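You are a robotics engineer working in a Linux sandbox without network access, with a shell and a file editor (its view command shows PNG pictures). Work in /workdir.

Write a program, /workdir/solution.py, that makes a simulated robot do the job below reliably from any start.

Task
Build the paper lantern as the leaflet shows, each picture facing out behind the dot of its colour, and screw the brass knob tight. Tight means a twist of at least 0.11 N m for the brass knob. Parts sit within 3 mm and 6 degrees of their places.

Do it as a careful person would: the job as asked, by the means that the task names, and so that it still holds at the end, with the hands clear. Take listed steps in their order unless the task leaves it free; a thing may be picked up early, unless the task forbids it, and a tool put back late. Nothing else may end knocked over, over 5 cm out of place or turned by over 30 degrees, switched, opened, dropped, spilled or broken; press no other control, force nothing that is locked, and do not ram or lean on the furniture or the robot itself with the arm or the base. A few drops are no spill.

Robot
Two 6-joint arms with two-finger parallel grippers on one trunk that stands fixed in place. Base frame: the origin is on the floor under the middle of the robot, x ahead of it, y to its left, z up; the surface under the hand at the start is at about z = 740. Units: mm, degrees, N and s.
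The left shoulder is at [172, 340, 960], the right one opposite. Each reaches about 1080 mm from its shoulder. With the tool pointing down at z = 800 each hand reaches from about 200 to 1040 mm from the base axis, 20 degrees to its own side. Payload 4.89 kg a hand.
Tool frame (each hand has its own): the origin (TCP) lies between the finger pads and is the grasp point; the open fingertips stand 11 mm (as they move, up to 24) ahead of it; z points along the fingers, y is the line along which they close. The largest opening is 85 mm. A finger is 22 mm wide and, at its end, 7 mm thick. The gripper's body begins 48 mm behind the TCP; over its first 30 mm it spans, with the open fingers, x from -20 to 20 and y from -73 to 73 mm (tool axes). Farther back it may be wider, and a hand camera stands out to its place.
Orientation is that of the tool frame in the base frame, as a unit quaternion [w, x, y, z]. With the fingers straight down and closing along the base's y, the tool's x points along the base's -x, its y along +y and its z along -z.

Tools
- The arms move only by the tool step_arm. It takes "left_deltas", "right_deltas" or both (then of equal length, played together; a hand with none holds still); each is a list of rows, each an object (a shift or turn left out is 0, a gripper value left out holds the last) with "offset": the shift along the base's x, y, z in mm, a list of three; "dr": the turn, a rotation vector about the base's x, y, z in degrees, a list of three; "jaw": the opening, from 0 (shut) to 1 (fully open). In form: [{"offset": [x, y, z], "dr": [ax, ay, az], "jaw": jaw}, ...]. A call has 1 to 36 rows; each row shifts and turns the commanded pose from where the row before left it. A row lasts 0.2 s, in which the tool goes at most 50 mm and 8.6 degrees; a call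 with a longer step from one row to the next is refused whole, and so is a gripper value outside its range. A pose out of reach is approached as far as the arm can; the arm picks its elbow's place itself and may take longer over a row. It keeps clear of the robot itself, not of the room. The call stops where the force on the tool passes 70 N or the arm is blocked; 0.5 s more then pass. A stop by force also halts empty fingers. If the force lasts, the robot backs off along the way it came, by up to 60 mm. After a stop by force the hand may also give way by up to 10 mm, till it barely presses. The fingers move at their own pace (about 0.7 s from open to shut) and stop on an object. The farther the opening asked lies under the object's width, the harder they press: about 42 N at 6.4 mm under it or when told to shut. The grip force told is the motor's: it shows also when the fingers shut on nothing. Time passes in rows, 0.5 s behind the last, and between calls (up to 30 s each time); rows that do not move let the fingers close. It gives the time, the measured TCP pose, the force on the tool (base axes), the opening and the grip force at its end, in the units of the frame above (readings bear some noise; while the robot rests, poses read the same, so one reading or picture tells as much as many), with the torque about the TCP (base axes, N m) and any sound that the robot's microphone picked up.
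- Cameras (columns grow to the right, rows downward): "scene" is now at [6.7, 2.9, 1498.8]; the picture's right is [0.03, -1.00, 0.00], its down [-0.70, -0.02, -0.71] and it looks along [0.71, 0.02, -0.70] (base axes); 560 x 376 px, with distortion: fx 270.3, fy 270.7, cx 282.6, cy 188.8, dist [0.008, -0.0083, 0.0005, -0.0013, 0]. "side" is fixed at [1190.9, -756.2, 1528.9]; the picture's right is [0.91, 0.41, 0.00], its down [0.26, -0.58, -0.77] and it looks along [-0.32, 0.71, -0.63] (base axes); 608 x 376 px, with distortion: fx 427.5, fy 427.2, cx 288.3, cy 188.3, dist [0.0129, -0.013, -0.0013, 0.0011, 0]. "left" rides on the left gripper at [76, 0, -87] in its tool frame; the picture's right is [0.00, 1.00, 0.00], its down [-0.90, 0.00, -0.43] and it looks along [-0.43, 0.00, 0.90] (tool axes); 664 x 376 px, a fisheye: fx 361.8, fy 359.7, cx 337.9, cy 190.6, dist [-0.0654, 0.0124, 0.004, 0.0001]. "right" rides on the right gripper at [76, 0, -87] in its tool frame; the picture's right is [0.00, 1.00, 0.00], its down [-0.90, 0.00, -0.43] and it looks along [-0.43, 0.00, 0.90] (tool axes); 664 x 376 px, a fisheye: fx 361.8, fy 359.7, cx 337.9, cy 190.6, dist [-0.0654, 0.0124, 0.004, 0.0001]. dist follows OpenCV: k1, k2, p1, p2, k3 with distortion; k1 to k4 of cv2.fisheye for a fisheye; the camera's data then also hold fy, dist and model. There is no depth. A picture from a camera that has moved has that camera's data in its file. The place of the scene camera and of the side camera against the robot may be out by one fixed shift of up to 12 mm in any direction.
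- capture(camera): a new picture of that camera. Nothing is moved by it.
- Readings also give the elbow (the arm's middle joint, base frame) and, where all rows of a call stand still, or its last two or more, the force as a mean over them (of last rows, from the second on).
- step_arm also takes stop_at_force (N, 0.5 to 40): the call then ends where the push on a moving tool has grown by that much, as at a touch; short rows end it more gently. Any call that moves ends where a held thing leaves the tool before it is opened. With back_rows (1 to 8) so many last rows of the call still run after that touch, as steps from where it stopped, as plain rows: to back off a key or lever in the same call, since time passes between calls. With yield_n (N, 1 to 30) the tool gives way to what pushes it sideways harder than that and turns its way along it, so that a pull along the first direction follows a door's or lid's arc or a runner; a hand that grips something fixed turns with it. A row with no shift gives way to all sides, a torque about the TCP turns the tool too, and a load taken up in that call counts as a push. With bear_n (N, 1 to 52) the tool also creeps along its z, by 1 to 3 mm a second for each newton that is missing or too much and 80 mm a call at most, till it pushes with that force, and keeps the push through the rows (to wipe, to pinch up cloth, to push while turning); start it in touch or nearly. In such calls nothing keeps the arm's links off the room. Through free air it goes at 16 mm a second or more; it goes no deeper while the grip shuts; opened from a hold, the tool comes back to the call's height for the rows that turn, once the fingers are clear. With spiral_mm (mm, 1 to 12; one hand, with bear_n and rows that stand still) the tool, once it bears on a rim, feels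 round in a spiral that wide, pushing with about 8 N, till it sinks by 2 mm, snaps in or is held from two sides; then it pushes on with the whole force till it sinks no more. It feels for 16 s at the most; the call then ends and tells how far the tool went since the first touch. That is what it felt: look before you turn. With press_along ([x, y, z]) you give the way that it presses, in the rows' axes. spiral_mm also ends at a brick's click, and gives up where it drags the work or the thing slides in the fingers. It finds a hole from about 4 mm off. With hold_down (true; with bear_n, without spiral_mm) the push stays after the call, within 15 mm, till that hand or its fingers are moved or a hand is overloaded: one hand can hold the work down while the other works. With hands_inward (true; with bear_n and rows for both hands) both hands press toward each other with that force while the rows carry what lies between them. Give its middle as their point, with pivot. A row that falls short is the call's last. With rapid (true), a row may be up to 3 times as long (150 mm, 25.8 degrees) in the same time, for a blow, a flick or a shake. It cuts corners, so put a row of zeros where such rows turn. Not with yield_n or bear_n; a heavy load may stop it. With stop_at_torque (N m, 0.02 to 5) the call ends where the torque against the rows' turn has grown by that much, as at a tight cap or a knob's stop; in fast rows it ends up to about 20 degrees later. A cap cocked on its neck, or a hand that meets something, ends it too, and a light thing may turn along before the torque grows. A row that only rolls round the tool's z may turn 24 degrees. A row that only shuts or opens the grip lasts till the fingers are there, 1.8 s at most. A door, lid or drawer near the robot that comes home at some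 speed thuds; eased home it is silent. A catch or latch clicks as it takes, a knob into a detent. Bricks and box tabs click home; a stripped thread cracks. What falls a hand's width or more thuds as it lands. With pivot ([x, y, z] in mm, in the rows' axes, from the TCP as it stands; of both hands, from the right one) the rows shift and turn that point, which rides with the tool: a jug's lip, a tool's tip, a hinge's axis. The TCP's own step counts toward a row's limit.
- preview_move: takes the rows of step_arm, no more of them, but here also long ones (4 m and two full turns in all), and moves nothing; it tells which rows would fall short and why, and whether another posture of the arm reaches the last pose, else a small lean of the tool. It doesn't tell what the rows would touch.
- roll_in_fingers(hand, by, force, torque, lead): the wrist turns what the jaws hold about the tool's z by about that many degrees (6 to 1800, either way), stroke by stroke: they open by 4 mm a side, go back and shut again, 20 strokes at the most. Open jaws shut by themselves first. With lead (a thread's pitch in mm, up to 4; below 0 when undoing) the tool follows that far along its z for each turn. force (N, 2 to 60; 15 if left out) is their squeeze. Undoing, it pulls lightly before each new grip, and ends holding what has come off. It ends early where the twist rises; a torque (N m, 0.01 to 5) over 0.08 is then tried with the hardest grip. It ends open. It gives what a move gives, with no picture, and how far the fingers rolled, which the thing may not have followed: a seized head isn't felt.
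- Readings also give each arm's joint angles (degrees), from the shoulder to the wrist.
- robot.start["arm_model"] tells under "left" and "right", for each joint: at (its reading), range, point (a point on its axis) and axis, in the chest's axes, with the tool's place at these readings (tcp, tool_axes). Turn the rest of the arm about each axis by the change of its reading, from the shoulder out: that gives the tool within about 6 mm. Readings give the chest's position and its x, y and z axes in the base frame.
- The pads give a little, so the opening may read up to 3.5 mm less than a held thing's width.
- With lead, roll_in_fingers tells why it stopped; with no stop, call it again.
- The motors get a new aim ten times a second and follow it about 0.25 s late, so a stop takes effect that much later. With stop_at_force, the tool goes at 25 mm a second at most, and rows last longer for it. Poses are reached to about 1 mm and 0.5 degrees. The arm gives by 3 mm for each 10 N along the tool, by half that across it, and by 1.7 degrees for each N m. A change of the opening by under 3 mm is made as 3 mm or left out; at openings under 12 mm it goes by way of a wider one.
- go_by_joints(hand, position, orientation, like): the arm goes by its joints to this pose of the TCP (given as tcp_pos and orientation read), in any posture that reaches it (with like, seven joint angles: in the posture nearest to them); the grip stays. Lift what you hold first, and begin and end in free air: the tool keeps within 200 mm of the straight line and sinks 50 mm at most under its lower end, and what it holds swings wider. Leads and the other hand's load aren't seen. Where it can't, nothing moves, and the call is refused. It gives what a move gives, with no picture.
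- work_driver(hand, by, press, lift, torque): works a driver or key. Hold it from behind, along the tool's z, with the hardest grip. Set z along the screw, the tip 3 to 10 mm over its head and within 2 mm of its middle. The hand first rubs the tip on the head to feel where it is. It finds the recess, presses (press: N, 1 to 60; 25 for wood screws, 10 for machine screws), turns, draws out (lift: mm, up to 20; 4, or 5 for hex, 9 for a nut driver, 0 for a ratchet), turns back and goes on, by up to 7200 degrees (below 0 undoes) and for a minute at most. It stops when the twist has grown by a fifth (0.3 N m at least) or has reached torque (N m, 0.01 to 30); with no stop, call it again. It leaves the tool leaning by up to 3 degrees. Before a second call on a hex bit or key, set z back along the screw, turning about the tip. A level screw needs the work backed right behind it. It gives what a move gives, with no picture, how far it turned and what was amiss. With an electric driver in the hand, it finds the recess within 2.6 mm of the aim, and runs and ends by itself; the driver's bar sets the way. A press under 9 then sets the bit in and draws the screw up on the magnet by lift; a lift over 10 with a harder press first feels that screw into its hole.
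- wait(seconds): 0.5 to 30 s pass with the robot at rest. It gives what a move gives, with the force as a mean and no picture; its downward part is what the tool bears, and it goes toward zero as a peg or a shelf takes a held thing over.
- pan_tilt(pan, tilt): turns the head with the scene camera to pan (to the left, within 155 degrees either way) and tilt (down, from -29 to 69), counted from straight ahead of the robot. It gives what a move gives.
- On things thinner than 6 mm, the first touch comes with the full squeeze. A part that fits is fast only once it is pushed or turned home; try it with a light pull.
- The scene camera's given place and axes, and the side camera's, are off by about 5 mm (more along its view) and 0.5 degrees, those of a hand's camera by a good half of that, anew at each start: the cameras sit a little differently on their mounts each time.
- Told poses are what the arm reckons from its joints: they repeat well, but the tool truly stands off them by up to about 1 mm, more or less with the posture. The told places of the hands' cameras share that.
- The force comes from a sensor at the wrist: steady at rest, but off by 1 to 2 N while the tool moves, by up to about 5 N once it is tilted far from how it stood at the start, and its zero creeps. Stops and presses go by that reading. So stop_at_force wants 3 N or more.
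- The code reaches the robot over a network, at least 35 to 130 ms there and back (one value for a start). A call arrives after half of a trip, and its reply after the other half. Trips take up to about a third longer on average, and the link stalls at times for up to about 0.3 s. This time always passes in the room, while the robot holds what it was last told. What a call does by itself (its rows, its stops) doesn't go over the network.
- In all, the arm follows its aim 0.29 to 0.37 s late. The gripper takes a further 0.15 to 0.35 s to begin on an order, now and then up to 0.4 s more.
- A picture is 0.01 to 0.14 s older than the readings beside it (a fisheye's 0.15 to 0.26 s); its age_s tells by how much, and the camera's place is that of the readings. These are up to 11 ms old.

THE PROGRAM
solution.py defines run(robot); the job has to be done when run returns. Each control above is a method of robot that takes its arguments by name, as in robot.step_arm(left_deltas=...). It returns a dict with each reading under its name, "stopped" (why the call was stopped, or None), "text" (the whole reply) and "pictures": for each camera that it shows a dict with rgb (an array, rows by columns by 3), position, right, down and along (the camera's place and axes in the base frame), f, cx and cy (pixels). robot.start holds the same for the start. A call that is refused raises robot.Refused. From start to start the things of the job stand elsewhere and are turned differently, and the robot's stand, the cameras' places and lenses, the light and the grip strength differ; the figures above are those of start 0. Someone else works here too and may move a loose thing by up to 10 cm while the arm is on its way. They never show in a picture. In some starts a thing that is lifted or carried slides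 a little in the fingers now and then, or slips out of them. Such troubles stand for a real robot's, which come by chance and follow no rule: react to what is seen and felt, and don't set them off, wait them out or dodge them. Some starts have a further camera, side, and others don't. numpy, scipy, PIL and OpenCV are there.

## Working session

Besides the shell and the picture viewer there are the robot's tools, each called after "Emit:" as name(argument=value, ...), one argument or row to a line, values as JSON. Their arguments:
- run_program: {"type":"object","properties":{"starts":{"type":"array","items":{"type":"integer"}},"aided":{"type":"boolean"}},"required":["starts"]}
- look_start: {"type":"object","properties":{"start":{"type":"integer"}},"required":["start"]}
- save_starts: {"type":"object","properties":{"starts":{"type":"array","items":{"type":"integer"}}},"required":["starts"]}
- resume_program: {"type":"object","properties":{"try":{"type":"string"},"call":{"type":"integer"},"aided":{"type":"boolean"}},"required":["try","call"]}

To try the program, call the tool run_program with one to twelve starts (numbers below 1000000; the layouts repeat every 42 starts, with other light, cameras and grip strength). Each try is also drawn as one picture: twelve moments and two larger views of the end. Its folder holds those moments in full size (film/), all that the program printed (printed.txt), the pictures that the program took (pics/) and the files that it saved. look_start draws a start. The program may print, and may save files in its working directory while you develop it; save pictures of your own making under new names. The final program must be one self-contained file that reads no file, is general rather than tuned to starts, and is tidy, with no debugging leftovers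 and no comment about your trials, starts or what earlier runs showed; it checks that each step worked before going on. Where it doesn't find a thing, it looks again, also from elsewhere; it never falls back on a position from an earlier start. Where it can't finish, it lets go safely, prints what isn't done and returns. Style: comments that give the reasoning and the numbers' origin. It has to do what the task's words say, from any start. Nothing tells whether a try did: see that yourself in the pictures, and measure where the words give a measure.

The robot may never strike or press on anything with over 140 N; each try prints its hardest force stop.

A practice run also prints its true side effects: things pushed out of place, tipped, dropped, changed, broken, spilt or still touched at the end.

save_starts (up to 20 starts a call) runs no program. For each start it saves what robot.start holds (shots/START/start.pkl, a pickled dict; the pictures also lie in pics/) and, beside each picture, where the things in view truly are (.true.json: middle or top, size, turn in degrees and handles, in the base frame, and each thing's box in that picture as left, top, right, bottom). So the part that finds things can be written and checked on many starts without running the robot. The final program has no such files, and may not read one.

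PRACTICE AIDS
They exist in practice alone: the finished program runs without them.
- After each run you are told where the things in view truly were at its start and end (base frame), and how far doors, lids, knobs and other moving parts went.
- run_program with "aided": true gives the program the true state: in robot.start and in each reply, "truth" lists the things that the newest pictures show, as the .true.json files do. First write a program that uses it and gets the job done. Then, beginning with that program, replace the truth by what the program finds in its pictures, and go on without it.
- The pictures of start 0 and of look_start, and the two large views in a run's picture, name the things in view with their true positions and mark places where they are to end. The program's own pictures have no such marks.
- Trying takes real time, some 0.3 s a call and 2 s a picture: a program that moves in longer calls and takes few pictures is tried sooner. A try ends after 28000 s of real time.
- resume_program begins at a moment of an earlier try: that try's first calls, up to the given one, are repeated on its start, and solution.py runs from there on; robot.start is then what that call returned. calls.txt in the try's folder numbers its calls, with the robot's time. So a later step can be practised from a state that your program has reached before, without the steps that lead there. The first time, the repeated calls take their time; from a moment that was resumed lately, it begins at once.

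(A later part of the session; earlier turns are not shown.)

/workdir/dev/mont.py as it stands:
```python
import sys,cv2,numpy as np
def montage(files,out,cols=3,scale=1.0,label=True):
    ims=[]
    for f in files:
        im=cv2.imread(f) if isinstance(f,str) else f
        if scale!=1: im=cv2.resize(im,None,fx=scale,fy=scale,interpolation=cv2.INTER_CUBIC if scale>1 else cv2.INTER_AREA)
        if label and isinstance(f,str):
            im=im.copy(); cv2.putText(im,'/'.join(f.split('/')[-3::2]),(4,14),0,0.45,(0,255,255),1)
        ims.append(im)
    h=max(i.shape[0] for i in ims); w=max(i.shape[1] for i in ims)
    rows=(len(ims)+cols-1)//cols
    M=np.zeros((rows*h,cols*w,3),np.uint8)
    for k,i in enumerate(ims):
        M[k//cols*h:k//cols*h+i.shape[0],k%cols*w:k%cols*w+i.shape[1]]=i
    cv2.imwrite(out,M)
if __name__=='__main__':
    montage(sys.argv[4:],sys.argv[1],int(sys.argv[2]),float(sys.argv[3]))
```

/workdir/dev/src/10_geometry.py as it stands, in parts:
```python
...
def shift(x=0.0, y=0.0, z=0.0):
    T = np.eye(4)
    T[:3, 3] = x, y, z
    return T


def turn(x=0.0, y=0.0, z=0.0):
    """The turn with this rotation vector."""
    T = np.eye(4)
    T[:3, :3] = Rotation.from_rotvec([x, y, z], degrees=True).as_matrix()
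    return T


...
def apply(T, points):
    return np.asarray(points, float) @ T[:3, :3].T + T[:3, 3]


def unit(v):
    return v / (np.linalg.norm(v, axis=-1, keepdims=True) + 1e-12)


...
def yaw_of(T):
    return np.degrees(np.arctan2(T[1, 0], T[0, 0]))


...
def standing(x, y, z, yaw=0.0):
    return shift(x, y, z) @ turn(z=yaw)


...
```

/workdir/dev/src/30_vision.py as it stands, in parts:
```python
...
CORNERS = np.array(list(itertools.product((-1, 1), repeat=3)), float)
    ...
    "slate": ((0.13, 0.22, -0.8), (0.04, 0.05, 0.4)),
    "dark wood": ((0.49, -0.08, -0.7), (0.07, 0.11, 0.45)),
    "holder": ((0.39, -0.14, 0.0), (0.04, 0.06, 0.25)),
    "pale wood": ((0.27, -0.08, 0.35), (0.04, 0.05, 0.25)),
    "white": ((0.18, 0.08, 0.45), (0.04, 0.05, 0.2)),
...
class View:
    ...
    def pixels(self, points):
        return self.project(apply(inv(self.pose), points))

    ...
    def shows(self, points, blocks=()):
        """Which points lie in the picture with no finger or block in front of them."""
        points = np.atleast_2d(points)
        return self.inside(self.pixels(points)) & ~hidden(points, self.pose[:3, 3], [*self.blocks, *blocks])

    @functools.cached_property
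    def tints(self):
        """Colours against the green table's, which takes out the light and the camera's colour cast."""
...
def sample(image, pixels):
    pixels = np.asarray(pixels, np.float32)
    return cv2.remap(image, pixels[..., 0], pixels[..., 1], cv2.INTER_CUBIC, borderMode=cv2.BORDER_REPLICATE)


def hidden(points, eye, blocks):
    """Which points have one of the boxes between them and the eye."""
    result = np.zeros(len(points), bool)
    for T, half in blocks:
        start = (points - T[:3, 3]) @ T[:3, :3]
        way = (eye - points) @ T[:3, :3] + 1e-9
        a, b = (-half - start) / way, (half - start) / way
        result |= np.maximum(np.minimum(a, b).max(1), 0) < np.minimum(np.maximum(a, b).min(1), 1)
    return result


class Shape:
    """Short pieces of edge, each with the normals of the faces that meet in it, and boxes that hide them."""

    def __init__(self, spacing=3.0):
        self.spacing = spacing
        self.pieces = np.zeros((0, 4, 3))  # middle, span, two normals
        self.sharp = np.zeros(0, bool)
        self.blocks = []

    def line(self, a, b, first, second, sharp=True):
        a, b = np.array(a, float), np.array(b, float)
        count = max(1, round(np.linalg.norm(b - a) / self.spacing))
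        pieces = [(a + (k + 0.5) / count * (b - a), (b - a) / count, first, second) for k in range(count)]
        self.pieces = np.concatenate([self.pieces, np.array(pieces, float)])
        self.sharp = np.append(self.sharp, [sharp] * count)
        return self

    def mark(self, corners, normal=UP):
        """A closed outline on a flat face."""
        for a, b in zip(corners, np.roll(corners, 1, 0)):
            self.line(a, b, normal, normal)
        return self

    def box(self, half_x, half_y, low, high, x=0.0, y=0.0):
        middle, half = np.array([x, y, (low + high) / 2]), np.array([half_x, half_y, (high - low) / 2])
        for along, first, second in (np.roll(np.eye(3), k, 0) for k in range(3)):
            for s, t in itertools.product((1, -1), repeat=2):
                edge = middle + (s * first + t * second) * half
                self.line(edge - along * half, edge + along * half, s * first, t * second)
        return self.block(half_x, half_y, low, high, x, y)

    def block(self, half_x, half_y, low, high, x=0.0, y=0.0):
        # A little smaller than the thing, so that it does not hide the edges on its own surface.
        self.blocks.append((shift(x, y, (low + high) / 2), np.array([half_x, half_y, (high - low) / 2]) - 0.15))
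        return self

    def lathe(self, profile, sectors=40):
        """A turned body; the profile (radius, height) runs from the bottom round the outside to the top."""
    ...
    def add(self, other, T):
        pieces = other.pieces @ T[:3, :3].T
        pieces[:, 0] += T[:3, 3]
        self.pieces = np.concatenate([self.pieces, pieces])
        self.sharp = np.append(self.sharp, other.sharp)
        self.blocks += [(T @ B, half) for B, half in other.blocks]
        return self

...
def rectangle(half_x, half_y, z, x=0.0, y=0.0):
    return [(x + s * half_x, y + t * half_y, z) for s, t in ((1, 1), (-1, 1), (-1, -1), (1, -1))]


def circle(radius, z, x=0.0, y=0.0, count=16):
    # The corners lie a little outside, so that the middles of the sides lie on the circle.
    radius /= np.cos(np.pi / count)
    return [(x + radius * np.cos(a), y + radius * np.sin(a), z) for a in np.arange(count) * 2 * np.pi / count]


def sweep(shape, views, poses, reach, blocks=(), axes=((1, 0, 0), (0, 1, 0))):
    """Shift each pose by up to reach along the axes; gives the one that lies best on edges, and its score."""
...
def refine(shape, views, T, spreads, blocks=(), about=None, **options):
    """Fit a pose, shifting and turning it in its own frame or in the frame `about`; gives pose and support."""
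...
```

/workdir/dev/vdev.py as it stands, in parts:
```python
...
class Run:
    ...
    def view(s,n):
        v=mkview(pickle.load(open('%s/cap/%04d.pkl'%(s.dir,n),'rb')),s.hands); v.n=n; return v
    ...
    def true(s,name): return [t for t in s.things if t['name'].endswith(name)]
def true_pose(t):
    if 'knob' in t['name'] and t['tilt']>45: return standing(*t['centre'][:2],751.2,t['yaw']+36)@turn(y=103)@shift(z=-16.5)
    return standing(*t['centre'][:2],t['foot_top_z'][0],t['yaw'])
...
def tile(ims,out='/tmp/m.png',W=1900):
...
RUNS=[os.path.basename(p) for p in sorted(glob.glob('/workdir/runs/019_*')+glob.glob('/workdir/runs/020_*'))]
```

View /tmp/m.png

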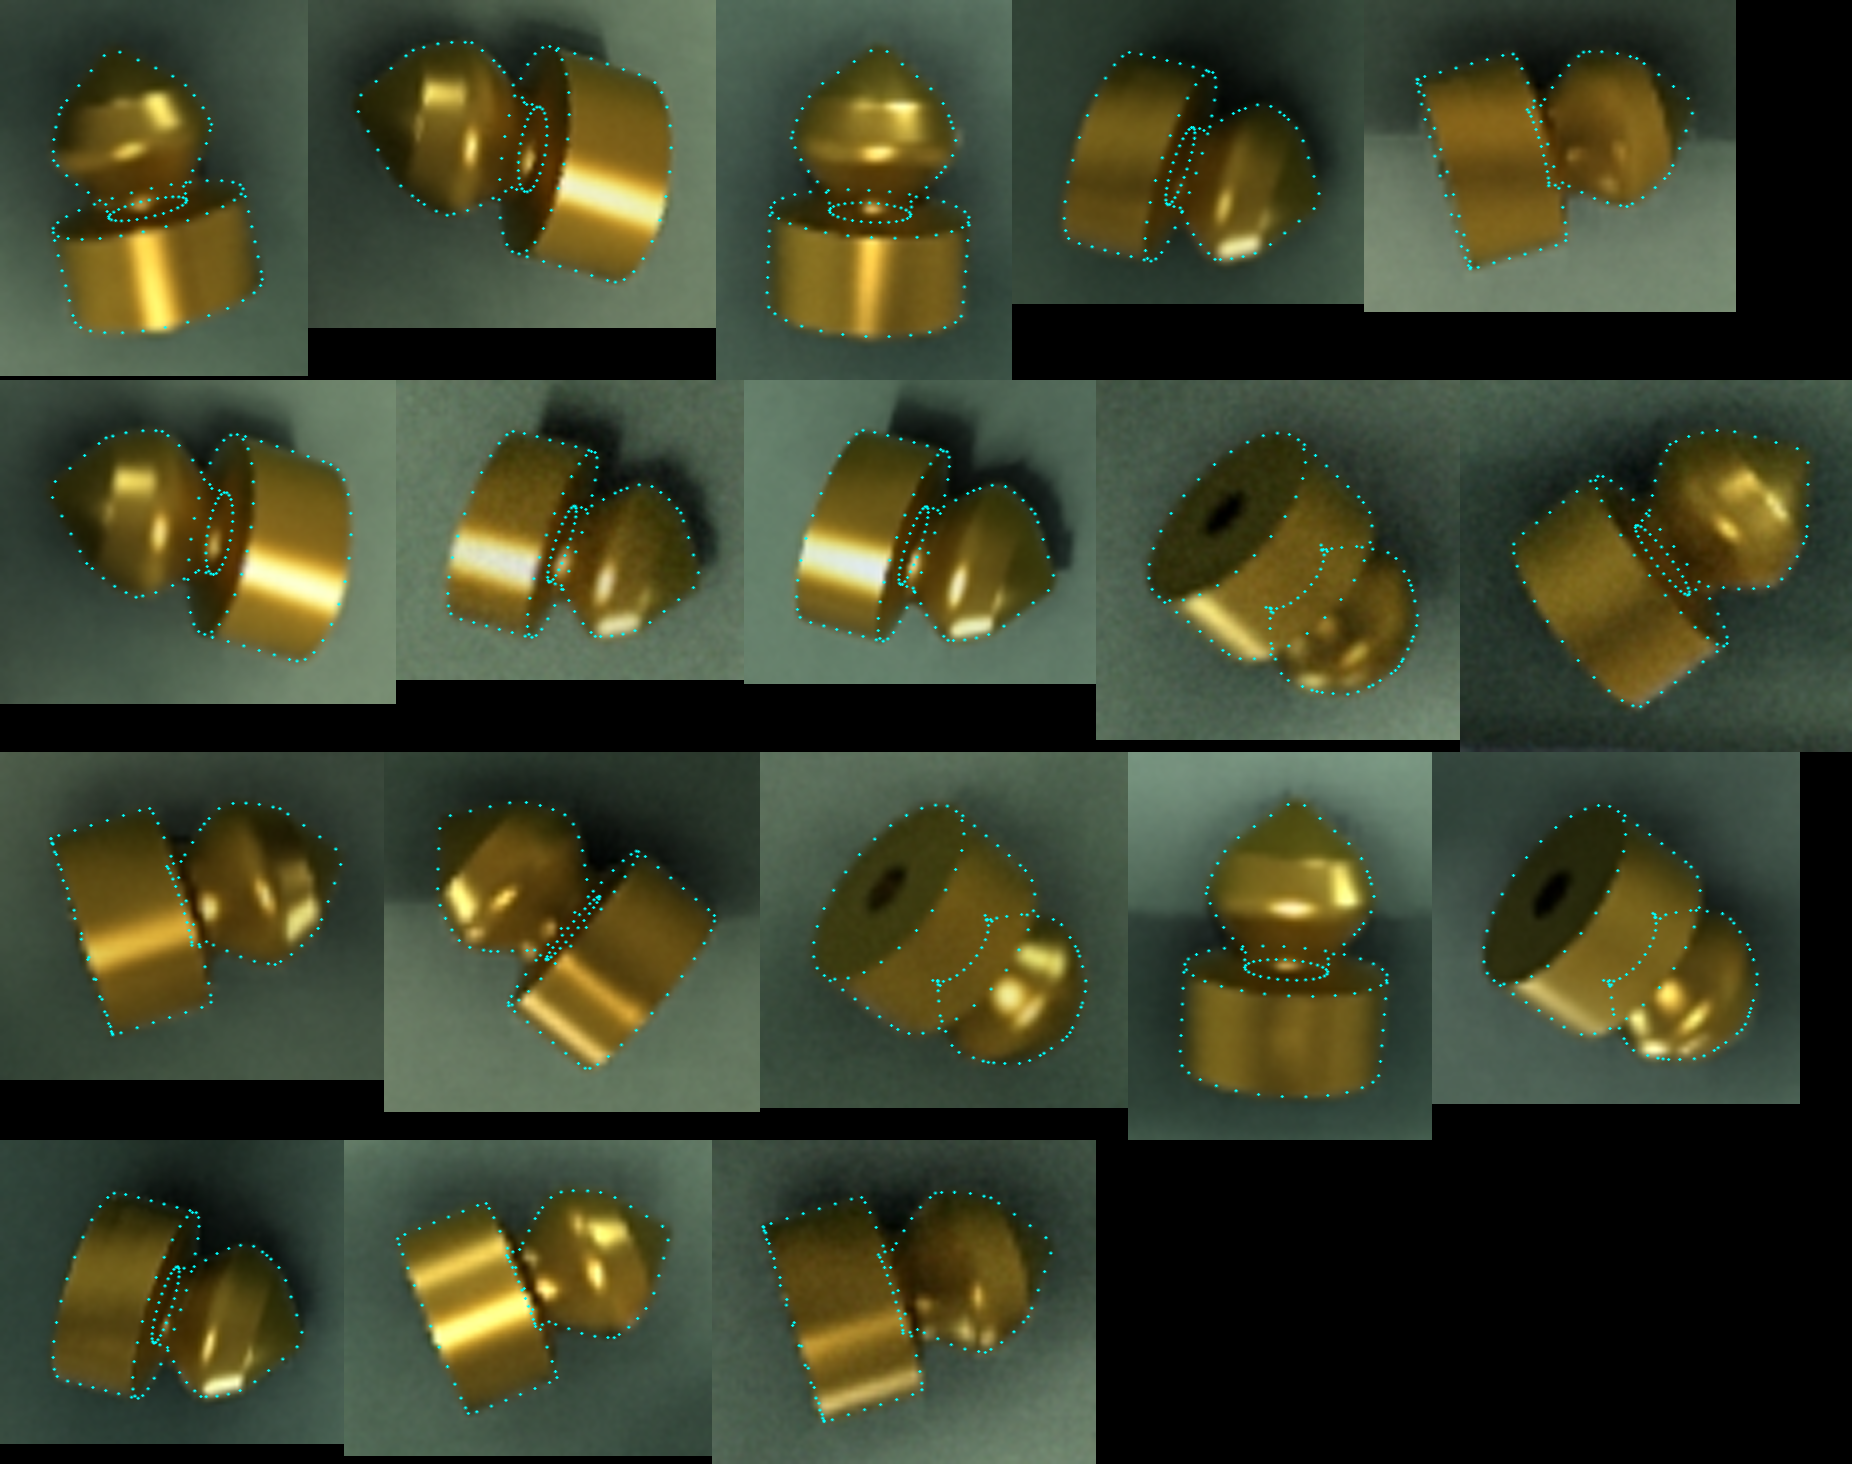

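```bash
cd /workdir/dev; cat > src/40_shapes.py <<'E'
# ----------------------------------------------------------------------------
# The kit. Sizes are measured in close pictures; each origin is the middle of the thing's underside.
# ----------------------------------------------------------------------------

PITCH = 48.0  # from the lantern's axis to the middle of a side
BASE_TOP = 17.5
DOT = (58.6, 0.0, BASE_TOP + 0.5)
QUARTERS = [turn(z=a) for a in (0, 90, 180, 270)]
POST_SLOTS = [shift(0, y, 7) for y in (-75, -25, 25, 75)]  # in the holder's frame
PANEL_SLOTS = [shift(x, 0, 6) for x in (-54, 54)]
BOARD = shift(0, -21.5, 135) @ turn(x=-30)  # the middle of the leaflet's face on its stand
# A knob on its side rests on collar and bulb, its tip 13 degrees down along x.
KNOB_LYING = shift(z=11.2) @ turn(y=103) @ turn(z=180) @ shift(z=-16.5)


class Kind:
    """What is known of a kind of thing.

    solids (pose, half sizes, round or not) cover it. patches (height over the
    table, materials, distance to the outline) tell how it looks from above when
    it rests there in the pose `rest`; that look repeats after `period` degrees."""

    def __init__(self, name, shape, solids, patches=(), period=90, rest=np.eye(4)):
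        self.name, self.shape, self.solids = name, shape, solids
        self.patches, self.period, self.rest = patches, period, rest
        self.radius = max(np.abs(apply(T, CORNERS * half)[:, :2]).max() for T, half, _ in solids)


def cuboid(half_x, half_y, low, high, x=0.0, y=0.0, is_round=False):
    return shift(x, y, (low + high) / 2), np.array([half_x, half_y, (high - low) / 2]), is_round


def cylinder(radius, low, high):
    return cuboid(radius, radius, low, high, is_round=True)


def oblong(half_x, half_y, y0=0.0):
    return lambda x, y: np.maximum(abs(x) - half_x, abs(y - y0) - half_y)


def repeated(shape, turns=QUARTERS):
    return functools.reduce(lambda whole, T: whole.add(shape, T), turns, Shape())


def base_kind():
    shape = repeated(Shape().mark(rectangle(6, 6, BASE_TOP, PITCH, PITCH)).mark(circle(5.55, DOT[2], DOT[0])))
    shape.box(66, 66, 2, BASE_TOP).lathe([(0, BASE_TOP), (23.3, BASE_TOP), (23.3, 25.5), (19.7, 25.5), (19.7, 25)])
    return Kind("base", shape, [cuboid(66, 66, 0, BASE_TOP), cylinder(23.3, 0, 25.5)],
                [(BASE_TOP, ["slate"], oblong(66, 66))])


def leaflet_kind():
    shape = Shape(8.0).add(Shape(8.0).box(210, 1.5, -150, 150, y=1.5), BOARD)
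    solids = [(BOARD, np.array([210, 5, 152]), False), cuboid(168, 97, 0, 6), cuboid(125, 55, 0, 110, y=42),
              cuboid(125, 30, 0, 230, y=52)]
    strips = [(z, ["white"], oblong(210, 25, y)) for _, y, z in apply(BOARD, [(0, 0, s) for s in (-120, 0, 120)])]
    return Kind("leaflet", shape, solids, strips, 360)


def post_kind():
    """Its grooves face along its x and y; tenons stand out at both ends."""
    shape = repeated(Shape().mark([(9, 2.7, 11), (9, 2.7, 121)], (1, 0, 0))
                     .mark([(9, -2.7, 11), (9, -2.7, 121)], (1, 0, 0)), QUARTERS[:2])
    return Kind("post", shape.box(8.9, 8.9, 11, 121), [cuboid(9, 9, 0, 121), cuboid(4.5, 4.5, 121, 130)])


def panel_kind():
    """Its picture faces along its -y."""
    window = Shape().mark([(36.3, 2.1, 12), (36.3, 2.1, 96), (-36.3, 2.1, 96), (-36.3, 2.1, 12)], (0, 1, 0))
    return Kind("panel", repeated(window, QUARTERS[::2]).box(42.5, 2.1, 0, 107.6), [cuboid(42.5, 2.1, 0, 108)])


def frame_kind():
    side = Shape().mark(rectangle(5, 5, 10.5, PITCH, PITCH)).block(11, 60, 0, 10.5, 49)
    for x, s in ((60, 1), (38, -1)):
        side.line((x, -x, 10.5), (x, x, 10.5), UP, (s, 0, 0)).line((x, -x, 0), (x, x, 0), -UP, (s, 0, 0))
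    return Kind("frame", repeated(side), [(T @ shift(49, 0, 5.5), np.array([11, 60, 5.5]), False) for T in QUARTERS],
                [(10.5, ["dark wood"], lambda x, y: abs(np.maximum(abs(x), abs(y)) - 49) - 11)])


def lid_kind():
    slots = Shape()
    for x in (22, 28, 34):
        slots.mark(rectangle(1.15, 14, 12, x))
    shape = repeated(slots).box(42, 42, 7.3, 12).box(13, 13, 12, 25).lathe([(2.9, 25), (2.9, 34), (0, 34)], 12)
    return Kind("lid", shape, [cuboid(42, 42, 0, 12), cuboid(13, 13, 12, 25), cylinder(3, 25, 35)],
                [(12, ["pale wood"], oblong(42, 42))])


def knob_kind(rest, period):
    shape = repeated(Shape().block(8.7, 8.7, 0, 12).block(5.5, 5.5, 18, 26), [np.eye(4), turn(z=45)])
    shape.add(Shape(2.0).lathe([(0, 0), (12.4, 0), (12.4, 12), (4.5, 12), (4.8, 14), (8.6, 18), (10.2, 21),
                                (9.3, 24), (7.7, 27), (4, 30), (0, 33)], 28), np.eye(4))
    return Kind("knob", shape, [cylinder(12.4, 0, 12), cylinder(10, 12, 33)],
                [(12, ["brass"], lambda x, y: np.hypot(x, y) - 13)], period, rest)


BASE, LEAFLET, POST, PANEL, FRAME, LID = (make() for make in (base_kind, leaflet_kind, post_kind, panel_kind,
                                                              frame_kind, lid_kind))
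KNOB, LYING_KNOB = knob_kind(np.eye(4), 0), knob_kind(KNOB_LYING, 360)
CANDLE = Kind("candle", Shape().lathe([(0, 0), (19, 0), (19, 32), (0, 32)]).block(13, 13, 0, 32),
              [cylinder(19, 0, 32), cylinder(4, 32, 50)], [(32, ["white"], lambda x, y: np.hypot(x, y) - 19)], 0)
CHIMNEY = Kind("chimney", Shape().lathe([(24.2, 0), (27.5, 0), (27.5, 66), (24.2, 66), (24.2, 65)]),
               [cylinder(27.5, 0, 66)], [(66, ["glass", "white"], lambda x, y: abs(np.hypot(x, y) - 25.8) - 2.5)], 0)
POST_HOLDER = Kind("post holder", Shape().box(22.3, 101, 0, 15.2), [cuboid(22.3, 101, 0, 15.2)],
                   [(15, ["holder", "pale wood", "dark wood"], oblong(22, 101)),
                    (110, ["dark wood"], lambda x, y: np.maximum(abs(x), abs(abs(abs(y) - 50) - 25)) - 9)], 180)
PANEL_HOLDER = Kind("panel holder", Shape().box(109, 24.2, 0, 25.5), [cuboid(109, 24.2, 0, 25.5)],
                    [(25.5, ["holder", "pale wood"], oblong(109, 24))], 180)


# ----------------------------------------------------------------------------
# Finding things on the table
# ----------------------------------------------------------------------------

CELL = 3.0
TABLE_AREA = (300, 1350, -720, 720)  # what the hands can reach, and the leaflet behind it


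def likely_places(kind, views, blocks, area, count):
    """The places where the pictures, laid out on the table, best match the kind's patches of colour."""
    x, y = np.meshgrid(np.arange(*area[:2], CELL), np.arange(*area[2:], CELL), indexing="ij")
    plans = []
    for z, materials, _ in kind.patches:
        points = np.stack([x.ravel(), y.ravel(), np.full(x.size, TABLE + z)], -1)
        seen = np.array([view.shows(points, blocks) for view in views])
        shares = np.array([view.shares(points, materials) for view in views])
        plans.append(((seen * shares).sum(0) / (seen.sum(0) + 0.15)).reshape(x.shape).astype(np.float32))
    cells = int(1.42 * kind.radius / CELL) + 6
    across = CELL * (np.mgrid[-cells:cells + 1, -cells:cells + 1].transpose(1, 2, 0) @ np.eye(2, 3))
    yaws = np.arange(0, kind.period if kind.radius > 30 else 0, 5.0) if kind.period and kind.radius > 30 else [0.0]
    scores = np.zeros((len(yaws), *x.shape), np.float32)
    for k, yaw in enumerate(yaws):
        for plan, (_, _, distance) in zip(plans, kind.patches):
            gap = distance(*apply(turn(z=-yaw), across).transpose(2, 0, 1)[:2])
            inside, around = gap < 0, (gap > 4) & (gap < 14)
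            scores[k] += cv2.filter2D(plan, -1, inside / inside.sum() - around / around.sum()) / len(plans)
    best, places = scores.max(0), []
    for _ in range(count):
        i, j = np.unravel_index(best.argmax(), best.shape)
        places.append((standing(x[i, j], y[i, j], TABLE, yaws[scores[:, i, j].argmax()]), best[i, j]))
        best[np.hypot(x - x[i, j], y - y[i, j]) < max(0.5 * kind.radius, 20)] = -1
    return places


def settle(kind, views, T, reach, turns, blocks):
    """From a rough place on the table (before the kind's rest pose) to the fitted pose and its support."""
    views = [view for view in views if view.inside(view.pixels(T[:3, 3]), -150)]
    if not views:
        return T @ kind.rest, 0.0
    pose, _ = sweep(kind.shape, views, [T @ turn(z=a) @ kind.rest for a in turns], reach, blocks)
    return refine(kind.shape, views, pose, [3, 3, 0, 0, 0, 3 * (kind.period > 0)], blocks, pose @ inv(kind.rest))


def find(kind, views, blocks=(), area=TABLE_AREA):
    """The pose at which colours and edges speak most for a thing of this kind, and how much (0 to 1)."""
    turns = [0] if not kind.period else range(0, 360, 15) if kind.radius < 30 else (-4, -2, 0, 2, 4)
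    places = likely_places(kind, views, blocks, area, 3)
    best = places[0][0], 0.0
    for T, colour in places:
        if colour > max(best[1], 0.08):
            pose, support = settle(kind, views, T, 6 + 0.12 * kind.radius, turns, blocks)
            best = max(best, (pose, colour * support), key=lambda option: option[1])
    return best
E
python3 - <<'E'
s=open('/workdir/dev/src/30_vision.py').read()
s=s.replace('''        points = np.atleast_2d(points)
        return self.inside(self.pixels(points)) & ~hidden(points, self.pose[:3, 3], [*self.blocks, *blocks])
''','''        points = np.atleast_2d(points)
        result = self.inside(self.pixels(points))
        result[result] = ~hidden(points[result], self.pose[:3, 3], [*self.blocks, *blocks])
        return result
''')
open('/workdir/dev/src/30_vision.py','w').write(s)
E
cat >> vdev.py <<'E'
KINDS={k.name:k for k in (BASE,LEAFLET,POST,PANEL,FRAME,LID,LYING_KNOB,CANDLE,CHIMNEY,POST_HOLDER,PANEL_HOLDER)}
SHAPES={n:k.shape for n,k in KINDS.items()}
def blocks_of(kind,T): return [(T@B,h) for B,h in kind.shape.blocks]
E
sed -i 's/@turn(y=103)@shift(z=-16.5)/@turn(y=103)@turn(z=180)@shift(z=-16.5)/' vdev.py
cat > /tmp/a.py <<'E'
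exec(open('/workdir/dev/vdev.py').read())
for name in RUNS:
    r=Run(name); vs=r.views('survey'); bl=[]; out=[]; t0=time.time()
    cal={n:h.camera_error for n,h in r.hands.items()}
    for k in ('base','leaflet','post holder','panel holder','panel holder','frame','lid','candle','chimney','knob'):
        for n,h in r.hands.items(): h.camera_error=np.eye(4) if k in('base','leaflet') else cal[n]
        K=KINDS[k]; T,sc=find(K,vs,bl)
        t=min(r.true(k),key=lambda t:np.linalg.norm(true_pose(t)[:2,3]-T[:2,3])); D=K.rest@inv(true_pose(t))@T@inv(K.rest); p=K.period or 1e-3
        out.append('%s %.2f %.1f/%.1f'%(k[:2]+k[-2:],sc,np.linalg.norm(D[:2,3]),(yaw_of(D)+p/2)%p-p/2))
        bl+=[(T@B,h) for B,h,_ in K.solids]
        if k=='post holder': bl+=[b for S in POST_SLOTS for b in blocks_of(POST,T@S)]
        if k=='panel holder': bl+=[b for S in PANEL_SLOTS for b in blocks_of(PANEL,T@S)]
    print(name[9:],' | '.join(out),'%.0fs'%(time.time()-t0))
E
python3 /tmp/a.py
```

```text
100 base 0.50 1.2/0.2 | leet 0.12 1.1/-0.6 | poer 0.32 3.9/-0.2 | paer 0.43 1.6/-0.1 | paer 0.40 1.1/1.1 | frme 0.59 0.6/0.6 | liid 0.69 1.2/-0.3 | cale 0.55 1.7/-0.0 | chey 0.31 1.2/-0.0 | knob 0.52 1.4/-1.9 34s
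166 base 0.63 3.6/-0.0 | leet 0.12 3.4/-0.7 | poer 0.34 1.5/0.7 | paer 0.38 3.9/-0.5 | paer 0.34 3.3/-0.5 | frme 0.59 3.5/-0.5 | liid 0.72 0.3/0.4 | cale 0.53 0.8/0.0 | chey 0.49 0.7/0.0 | knob 0.57 1.2/0.8 37s
77 base 0.63 5.9/0.1 | leet 0.18 4.3/-0.4 | poer 0.23 2.9/0.1 | paer 0.43 1.3/-0.2 | paer 0.52 1.3/-0.2 | frme 0.61 0.5/0.6 | liid 0.64 1.6/0.1 | cale 0.53 1.2/-0.0 | chey 0.42 0.7/0.0 | knob 0.46 0.7/3.3 38s
94 base 0.59 1.4/0.2 | leet 0.05 148.1/41.6 | poer 0.35 3.8/0.1 | paer 0.39 1.1/-0.3 | paer 0.54 1.0/-0.4 | frme 0.49 1.3/-0.2 | liid 0.70 1.3/0.3 | cale 0.48 0.9/0.0 | chey 0.40 1.9/0.0 | knob 0.41 0.7/-1.4 39s
126 base 0.54 1.6/0.1 | leet 0.13 0.9/0.7 | poer 0.35 2.7/0.1 | paer 0.50 1.9/0.1 | paer 0.38 2.0/0.0 | frme 0.64 2.0/0.4 | liid 0.75 1.0/-0.0 | cale 0.53 0.8/-0.0 | chey 0.48 0.3/0.0 | knob 0.64 0.4/0.9 38s
138 base 0.76 1.4/-0.0 | leet 0.20 1.4/-0.2 | poer 0.31 1.4/0.1 | paer 0.40 2.4/0.4 | paer 0.42 2.4/0.4 | frme 0.61 2.4/-0.2 | liid 0.75 0.9/-0.0 | cale 0.60 0.6/-0.0 | chey 0.36 0.5/0.0 | knob 0.58 0.8/-1.3 33s
150 base 0.63 2.4/-0.0 | leet 0.03 34.9/-127.7 | poer 0.35 0.9/-0.2 | paer 0.35 1.8/0.7 | paer 0.47 1.8/0.6 | frme 0.65 1.4/0.2 | liid 0.70 0.7/0.1 | cale 0.41 1.2/0.0 | chey 0.41 1.4/-0.0 | knob 0.49 0.7/-0.7 30s
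157 base 0.61 5.9/-0.0 | leet 0.15 3.5/-0.4 | poer 0.45 0.4/0.6 | paer 0.42 2.0/0.0 | paer 0.41 2.2/-0.3 | frme 0.56 1.3/-0.5 | liid 0.72 0.9/0.1 | cale 0.51 1.0/0.0 | chey 0.43 0.8/0.0 | knob 0.58 1.0/-1.3 33s
160 base 0.56 2.1/-0.2 | leet 0.04 44.4/179.0 | poer 0.31 2.1/-0.2 | paer 0.46 1.1/-0.5 | paer 0.46 1.3/-0.5 | frme 0.68 0.7/-0.2 | liid 0.69 0.8/-0.2 | cale 0.55 2.0/-0.0 | chey 0.49 0.9/0.0 | knob 0.62 1.0/-0.3 34s
165 base 0.55 2.8/-0.0 | leet 0.17 4.0/0.4 | poer 0.31 1.0/0.4 | paer 0.50 1.8/0.2 | paer 0.39 1.6/-0.4 | frme 0.68 0.9/-0.4 | liid 0.64 0.2/-0.3 | cale 0.60 0.9/0.0 | chey 0.46 0.9/0.0 | knob 0.55 1.0/-0.6 32s
178 base 0.46 2.4/-0.2 | leet 0.05 181.6/-133.5 | poer 0.35 2.6/-0.4 | paer 0.41 1.7/-0.6 | paer 0.61 1.5/-0.6 | frme 0.58 2.7/-0.3 | liid 0.74 2.4/0.1 | cale 0.50 1.6/0.0 | chey 0.42 1.4/0.0 | knob 0.51 2.3/0.6 31s
208 base 0.67 2.7/0.2 | leet 0.12 1.3/0.9 | poer 0.33 1.5/0.8 | paer 0.40 2.7/-0.0 | paer 0.43 2.6/-0.0 | frme 0.62 1.7/-0.2 | liid 0.71 1.0/0.2 | cale 0.54 0.5/0.0 | chey 0.47 0.5/0.0 | knob 0.51 1.5/-1.4 29s
```

```bash
cd /workdir/dev; cat > /tmp/a.py <<'E'
exec(open('/workdir/dev/vdev.py').read())
ims=[]
for name in ('start94','start150','start178'):
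    r=Run(name); vs=r.views('survey'); T=true_pose(r.true('leaflet')[0])
    x,y=np.meshgrid(np.arange(100,1350,3),np.arange(-720,720,3),indexing='ij')
    for z in (10,135,260):
        P=np.stack([x.ravel(),y.ravel(),np.full(x.size,TABLE+z)],-1)
        seen=np.array([v.shows(P) for v in vs]); sh=np.array([v.shares(P,['white']) for v in vs])
        im=cv2.cvtColor((255*((seen*sh).sum(0)/(seen.sum(0)+.15))).reshape(x.shape).astype(np.uint8),cv2.COLOR_GRAY2BGR); im[...,0][seen.sum(0).reshape(x.shape)==0]=90
        c=apply(T@BOARD,[(a,0,b) for a,b in((-210,-150),(210,-150),(210,150),(-210,150))])
        cv2.polylines(im,[((c[:,1::-1]-[-720,100])/3).astype(np.int32)],True,(0,0,255)); ims.append(im)
tile(ims,W=1500)
E
python3 /tmp/a.py
```

```text
(no output)
```

View /tmp/m.png

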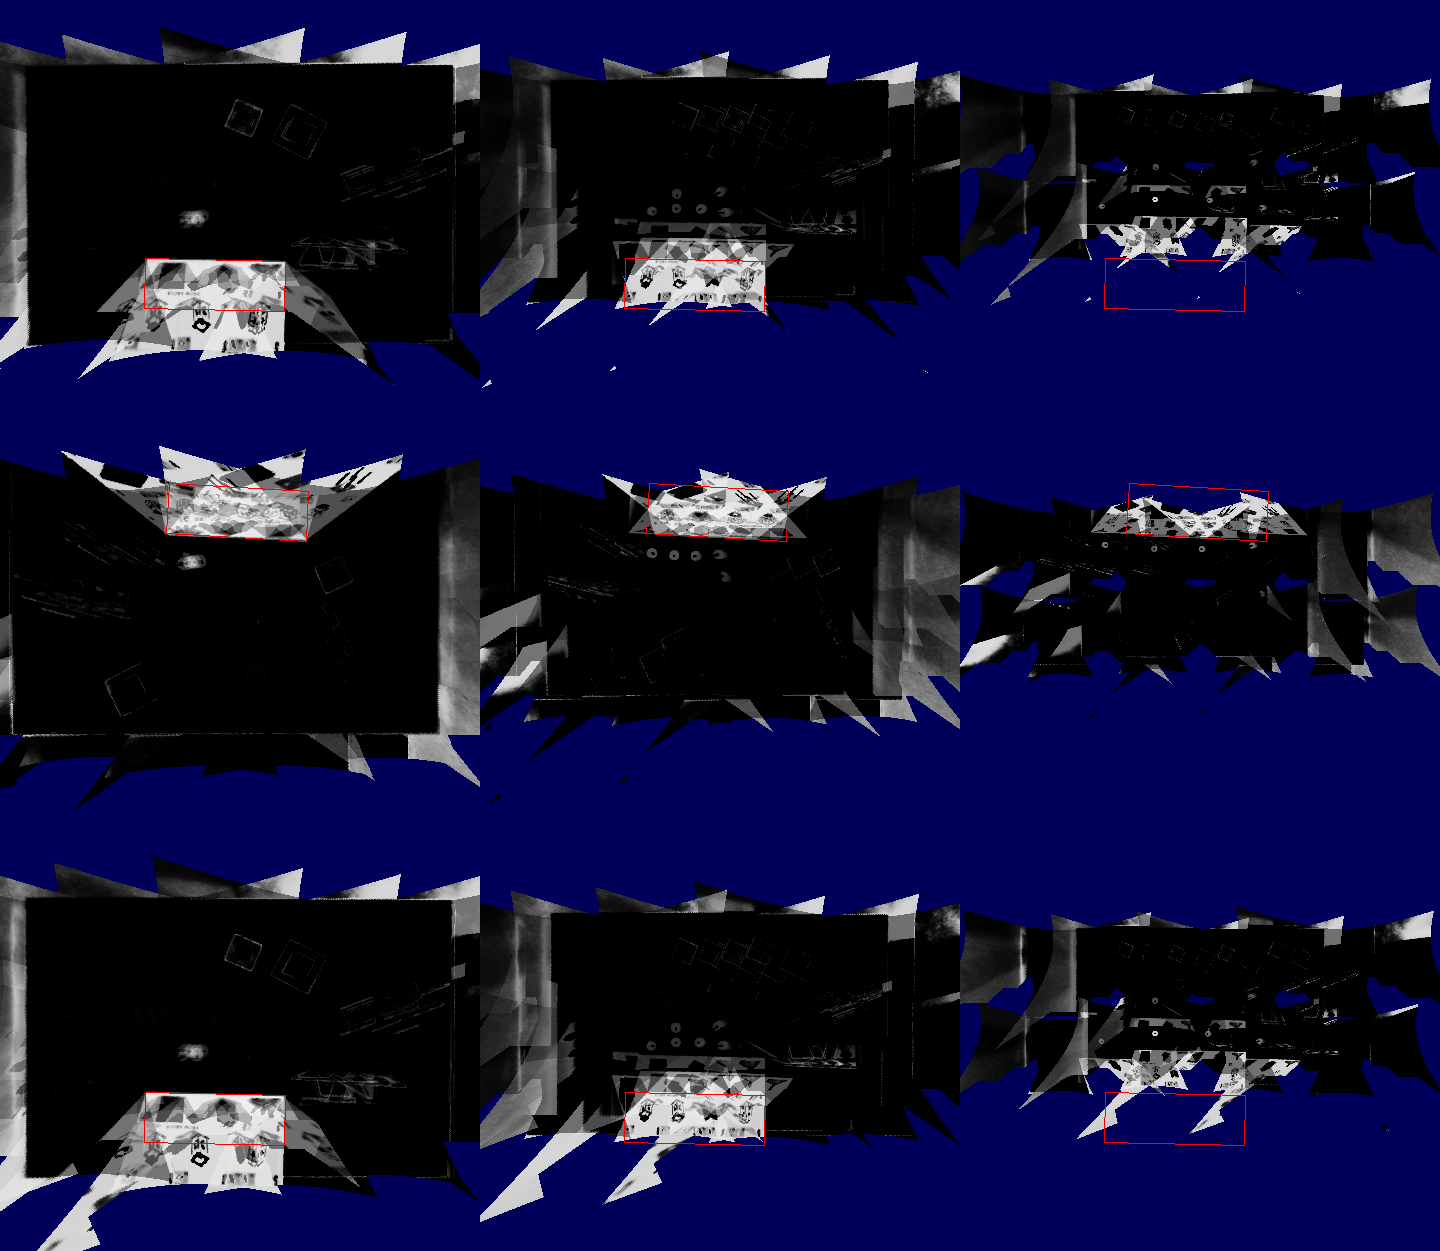

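```bash
cd /workdir/dev; python3 - <<'E'
s=open('src/30_vision.py').read()
old=s[s.index('def hidden('):s.index('class Shape:')]
new='''def hidden(points, eye, blocks):
    """Which points have one of the boxes between them and the eye."""
    result, rays = np.zeros(len(points), bool), unit(points - eye)
    for T, half in blocks:
        # Only rays that pass through the ball round a box can meet it.
        middle = T[:3, 3] - eye
        near = np.flatnonzero((rays @ middle) ** 2 > middle @ middle - half @ half)
        if len(near):
            start = (points[near] - T[:3, 3]) @ T[:3, :3]
            way = (eye - points[near]) @ T[:3, :3] + 1e-9
            a, b = (-half - start) / way, (half - start) / way
            result[near] |= np.maximum(np.minimum(a, b).max(1), 0) < np.minimum(np.maximum(a, b).min(1), 1)
    return result


'''
s=s.replace(old,new)
open('src/30_vision.py','w').write(s)
s=open('src/40_shapes.py').read()
s=s.replace('''    strips = [(z, ["white"], oblong(210, 25, y)) for _, y, z in apply(BOARD, [(0, 0, s) for s in (-120, 0, 120)])]
    return Kind("leaflet", shape, solids, strips, 360)''','''    # Only the board's lower edge lies in the same place on the table from wherever it is seen.
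    edge = (5, ["white"], lambda x, y: np.where(y < -66, np.maximum(abs(x) - 210, -96 - y), np.inf))
    return Kind("leaflet", shape, solids, [edge], 360)''')
s=s.replace('''def oblong(half_x, half_y, y0=0.0):
    return lambda x, y: np.maximum(abs(x) - half_x, abs(y - y0) - half_y)''','''def oblong(half_x, half_y):
    return lambda x, y: np.maximum(abs(x) - half_x, abs(y) - half_y)''')
s=s.replace('''        seen = np.array([view.shows(points, blocks) for view in views])
        shares = np.array([view.shares(points, materials) for view in views])
        plans.append(((seen * shares).sum(0) / (seen.sum(0) + 0.15)).reshape(x.shape).astype(np.float32))
''','''        total, number = np.zeros(x.size), np.full(x.size, 0.15)
        for view in views:
            seen = view.shows(points, blocks)
            total[seen] += view.shares(points[seen], materials)
            number[seen] += 1
        plans.append((total / number).reshape(x.shape).astype(np.float32))
''')
s=s.replace("yaws = np.arange(0, kind.period if kind.radius > 30 else 0, 5.0) if kind.period and kind.radius > 30 else [0.0]","yaws = np.arange(0, kind.period, 4.0) if kind.radius > 35 else [0.0]")
s=s.replace("if kind.radius < 30 else (-4, -2, 0, 2, 4)","if kind.radius < 35 else (-3, -1.5, 0, 1.5, 3)")
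s=s.replace("likely_places(kind, views, blocks, area, 3)","likely_places(kind, views, blocks, area, 5)")
s=s.replace("TABLE_AREA = (300, 1350, -720, 720)","TABLE_AREA = (200, 1350, -700, 700)")
open('src/40_shapes.py','w').write(s)
E
cat > t_find.py <<'E'
exec(open('/workdir/dev/vdev.py').read())
for name in RUNS:
    r=Run(name); vs=r.views('survey'); bl=[]; out=[]; t0=time.time()
    cal={n:h.camera_error for n,h in r.hands.items()}
    for k in ('base','leaflet','post holder','panel holder','panel holder','frame','lid','candle','chimney','knob'):
        for n,h in r.hands.items(): h.camera_error=np.eye(4) if k in('base','leaflet') else cal[n]
        K=KINDS[k]; T,sc=find(K,vs,bl)
        t=min(r.true(k),key=lambda t:np.linalg.norm(true_pose(t)[:2,3]-T[:2,3])); D=K.rest@inv(true_pose(t))@T@inv(K.rest); p=K.period or 1e-3
        bl+=[(T@B,h+(10 if k=='leaflet' else 8)) for B,h,_ in K.solids]
        if k=='post holder': bl+=[b for S in POST_SLOTS for b in blocks_of(POST,T@S)]
        if k=='panel holder': bl+=[b for S in PANEL_SLOTS for b in blocks_of(PANEL,T@S)]
        out.append('%s %.2f(%.2f) %.0f/%.0f'%(k[:2]+k[-1:],sc,find(K,vs,bl)[1] if len(sys.argv)>1 else 0,np.linalg.norm(D[:2,3]),(yaw_of(D)+p/2)%p-p/2))
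    print(name[9:],' '.join(out),'%.0fs'%(time.time()-t0))
E
python3 t_find.py 2nd
```

```text
100 bae 0.50(0.05) 1/0 let 0.36(0.17) 1/-1 por 0.33(0.14) 4/-0 par 0.44(0.42) 2/-0 par 0.42(0.23) 1/1 fre 0.60(0.00) 1/1 lid 0.70(0.08) 1/-0 cae 0.59(0.07) 2/-0 chy 0.31(0.06) 1/-0 knb 0.54(0.00) 1/-2 19s
166 bae 0.62(0.05) 4/-0 let 0.34(0.08) 4/-0 por 0.35(0.11) 2/1 par 0.39(0.34) 4/-1 par 0.34(0.23) 3/-1 fre 0.58(0.00) 3/-1 lid 0.73(0.04) 0/0 cae 0.52(0.05) 1/0 chy 0.47(0.04) 1/0 knb 0.56(0.00) 1/1 21s
77 bae 0.63(0.09) 6/0 let 0.36(0.14) 5/0 por 0.27(0.16) 3/-1 par 0.41(0.41) 1/-0 par 0.41(0.19) 1/0 fre 0.60(0.00) 1/1 lid 0.62(0.06) 2/0 cae 0.53(0.11) 1/-0 chy 0.44(0.03) 0/0 knb 0.46(0.00) 1/3 22s
94 bae 0.59(0.01) 1/0 let 0.38(0.20) 5/-0 por 0.34(0.13) 4/0 par 0.38(0.29) 1/-0 par 0.29(0.21) 2/0 fre 0.49(0.00) 1/-0 lid 0.69(0.09) 1/0 cae 0.48(0.09) 1/0 chy 0.41(0.07) 2/0 knb 0.42(0.00) 1/-1 19s
126 bae 0.54(0.06) 2/0 let 0.32(0.07) 1/1 por 0.36(0.14) 3/0 par 0.51(0.38) 2/0 par 0.38(0.21) 2/0 fre 0.63(0.00) 2/0 lid 0.75(0.10) 1/-0 cae 0.52(0.04) 1/-0 chy 0.50(0.05) 0/0 knb 0.64(0.00) 0/1 19s
138 bae 0.76(0.07) 1/-0 let 0.48(0.14) 1/-0 por 0.31(0.13) 1/0 par 0.40(0.39) 3/-0 par 0.39(0.19) 2/0 fre 0.61(0.00) 2/-0 lid 0.75(0.10) 1/-0 cae 0.59(0.15) 1/-0 chy 0.35(0.05) 0/0 knb 0.58(0.00) 1/-2 20s
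150 bae 0.63(0.09) 2/-0 let 0.33(0.09) 3/0 por 0.34(0.14) 1/-0 par 0.35(0.35) 3/1 par 0.35(0.21) 0/-1 fre 0.64(0.00) 1/0 lid 0.71(0.10) 1/0 cae 0.41(0.06) 1/0 chy 0.39(0.04) 1/-0 knb 0.50(0.00) 1/-1 19s
157 bae 0.61(0.03) 6/-0 let 0.35(0.06) 4/-0 por 0.46(0.11) 0/1 par 0.43(0.39) 2/0 par 0.39(0.13) 2/1 fre 0.57(0.00) 1/-1 lid 0.74(0.11) 1/0 cae 0.50(0.10) 1/0 chy 0.46(0.07) 1/0 knb 0.60(0.00) 1/-1 19s
160 bae 0.56(0.06) 2/-0 let 0.40(0.08) 3/0 por 0.32(0.16) 2/-0 par 0.46(0.44) 1/-1 par 0.44(0.26) 1/0 fre 0.68(0.00) 1/-0 lid 0.69(0.08) 1/-0 cae 0.56(0.06) 2/-0 chy 0.49(0.04) 1/0 knb 0.63(0.00) 1/-0 18s
165 bae 0.55(0.03) 3/0 let 0.37(0.11) 4/0 por 0.30(0.15) 1/0 par 0.51(0.38) 2/0 par 0.38(0.23) 2/-0 fre 0.68(0.00) 1/-0 lid 0.64(0.11) 0/-0 cae 0.61(0.06) 1/0 chy 0.47(0.05) 1/0 knb 0.55(0.00) 1/-1 20s
178 bae 0.46(0.02) 2/-0 let 0.46(0.09) 1/-0 por 0.35(0.14) 3/-0 par 0.40(0.36) 2/-1 par 0.36(0.17) 3/-0 fre 0.60(0.00) 3/-0 lid 0.74(0.05) 3/0 cae 0.51(0.07) 2/0 chy 0.46(0.05) 1/0 knb 0.50(0.00) 2/1 20s
208 bae 0.66(0.04) 3/0 let 0.27(0.09) 4/1 por 0.33(0.12) 1/1 par 0.40(0.33) 3/-0 par 0.33(0.21) 2/-0 fre 0.61(0.00) 2/-0 lid 0.71(0.04) 1/0 cae 0.55(0.09) 1/0 chy 0.46(0.05) 1/0 knb 0.51(0.00) 1/-1 20s
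```

```bash
cd /workdir/dev; cat > /tmp/a.py <<'E'
exec(open('/workdir/dev/vdev.py').read())
from collections import defaultdict
D=defaultdict(list)
win=np.array([(x,0,z) for x in np.linspace(-31,31,16) for z in np.linspace(28,90,16)])
for name in RUNS:
    r=Run(name); B=true_pose(r.true('base')[0])
    allb=[(t,blocks_of(KINDS[k],true_pose(t))) for k in('panel','post','panel holder','leaflet') for t in r.true(k)]
    for v in r.views('survey','calib','side','*panel'):
        for c,q in zip(('red','green','purple','yellow'),QUARTERS):
            P=apply(B@q,circle(2,DOT[2],DOT[0],count=6))
            if v.tag=='calib' and v.shows(P).all(): D['dot '+c].append(sample(v.tints,v.pixels(P)[None])[0].mean(0))
        for t in r.true('panel'):
            T=true_pose(t); P=apply(T,win); ok=v.shows(P,[b for o,bs in allb if o is not t for b in bs]); e=unit(apply(inv(T),v.pose[:3,3])-[0,0,60])[1]
            if ok.mean()>0.6 and abs(e)>0.2: D[('front ' if e<0 else 'back ')+t['name'].split()[0]].append(sample(v.tints,v.pixels(P[ok])[None])[0].mean(0))
        for t in r.true('post'):
            T=true_pose(t); bl=[b for o,bs in allb if o is not t for b in bs]
            for k,q in enumerate(QUARTERS):
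                e=unit(apply(inv(T@q),v.pose[:3,3])-[9,0,70]); 
                P=[apply(T@q,[(9,y,z) for z in np.linspace(30,110,17)]) for y in(-5.8,0,5.8)]; ok=np.all([v.shows(p,bl) for p in P],0)
                w=np.median(np.abs(((v.pixels(P[0])-v.pixels(P[1]))*(unit(np.gradient(v.pixels(P[1]),axis=0))[:,::-1]*[1,-1])).sum(1)))
                if e[0]>0.1 and ok.mean()>0.5:
                    g=[sample(v.tints,v.pixels(p[ok])[None])[0][:,2] for p in P]
                    D['%s w%d'%('groove' if k<2 else 'plain',min(int(w/2),4)*2)].append([np.median(np.minimum(g[0],g[2])-g[1]),np.median((g[0]+g[2])/2-g[1]),e[0]])
for k in sorted(D):
    d=np.array(D[k]); print('%13s %3d'%(k,len(d)),*[np.percentile(d[:,i],[0,10,50,90,100]) for i in range(3)])
E
python3 /tmp/a.py
```

```text
   back green  30 [0.19 0.21 0.24 0.27 0.29] [-0.07 -0.06 -0.02  0.02  0.04] [-0.46 -0.39 -0.23 -0.1  -0.03]
  back purple  25 [0.21 0.21 0.23 0.25 0.27] [-0.08 -0.05 -0.04 -0.02 -0.02] [-0.47 -0.41 -0.26 -0.16 -0.09]
     back red  23 [0.19 0.19 0.2  0.23 0.25] [-0.06 -0.05 -0.03 -0.01 -0.01] [-0.53 -0.5  -0.36 -0.16 -0.11]
  back yellow  39 [0.21 0.22 0.24 0.28 0.28] [-0.06 -0.05 -0.02  0.02  0.04] [-0.46 -0.38 -0.2  -0.07 -0.01]
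    dot green 144 [-0.57 -0.49 -0.41 -0.02  0.01] [-0.54 -0.52 -0.43 -0.05 -0.02] [-0.58 -0.31  0.08  0.23  0.35]
   dot purple 144 [0.28 0.3  0.46 0.52 0.57] [0.39 0.46 0.8  0.91 0.97] [-0.95 -0.8  -0.33  0.07  0.29]
      dot red 144 [0.5  0.6  1.2  1.3  1.42] [-0.12 -0.04  0.01  0.14  0.16] [-1.27 -1.03 -0.62  0.05  0.25]
   dot yellow 144 [0.15 0.33 0.4  0.43 0.45] [-1.36 -1.24 -0.93 -0.33 -0.14] [-0.21  0.11  0.34  0.42  0.47]
  front green  13 [-0.04 -0.04 -0.02  0.01  0.02] [-0.09 -0.08 -0.04 -0.01  0.01] [-0.06 -0.04  0.05  0.32  0.41]
 front purple  33 [0.22 0.24 0.26 0.29 0.3 ] [0.24 0.35 0.43 0.45 0.48] [-0.22 -0.15 -0.02  0.09  0.29]
    front red  34 [0.39 0.42 0.49 0.53 0.58] [0.04 0.05 0.07 0.1  0.12] [-0.42 -0.26 -0.09  0.07  0.2 ]
 front yellow  15 [0.23 0.24 0.25 0.27 0.27] [-0.44 -0.43 -0.32 -0.27 -0.25] [-0.05 -0.02  0.06  0.3   0.41]
    groove w0  27 [-0.74 -0.4  -0.15  0.25  0.37] [-0.3  -0.14  0.    0.4   0.51] [0.1  0.11 0.18 0.38 0.44]
    groove w2  67 [-0.28  0.01  0.42  0.82  1.35] [-0.12  0.13  0.54  0.9   1.4 ] [0.11 0.18 0.32 0.76 0.84]
    groove w4  41 [0.   0.1  0.42 1.12 1.59] [0.1  0.17 0.47 1.17 1.63] [0.11 0.22 0.3  0.52 0.69]
    groove w6  16 [0.52 0.59 0.99 1.15 1.19] [0.55 0.63 1.01 1.17 1.2 ] [0.39 0.42 0.47 0.48 0.49]
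    groove w8  15 [0.38 0.44 0.64 0.96 1.06] [0.42 0.46 0.67 0.99 1.07] [0.4  0.46 0.49 0.5  0.51]
     plain w0  54 [-0.46 -0.27 -0.11  0.01  0.08] [-0.15 -0.09  0.03  0.2   0.26] [0.1  0.12 0.25 0.47 0.64]
     plain w2  99 [-0.18 -0.07 -0.01  0.08  0.15] [-0.12 -0.    0.09  0.24  0.35] [0.11 0.27 0.56 0.79 0.85]
     plain w4  38 [-0.09 -0.05 -0.01  0.07  0.1 ] [-0.04 -0.03  0.03  0.12  0.27] [0.18 0.25 0.45 0.66 0.7 ]
     plain w6  17 [-0.05 -0.04 -0.02  0.07  0.08] [-0.03 -0.02  0.02  0.09  0.09] [0.45 0.45 0.47 0.48 0.49]
     plain w8  15 [-0.09 -0.05  0.04  0.07  0.08] [-0.06 -0.03  0.07  0.09  0.09] [0.4  0.48 0.49 0.5  0.5 ]
```

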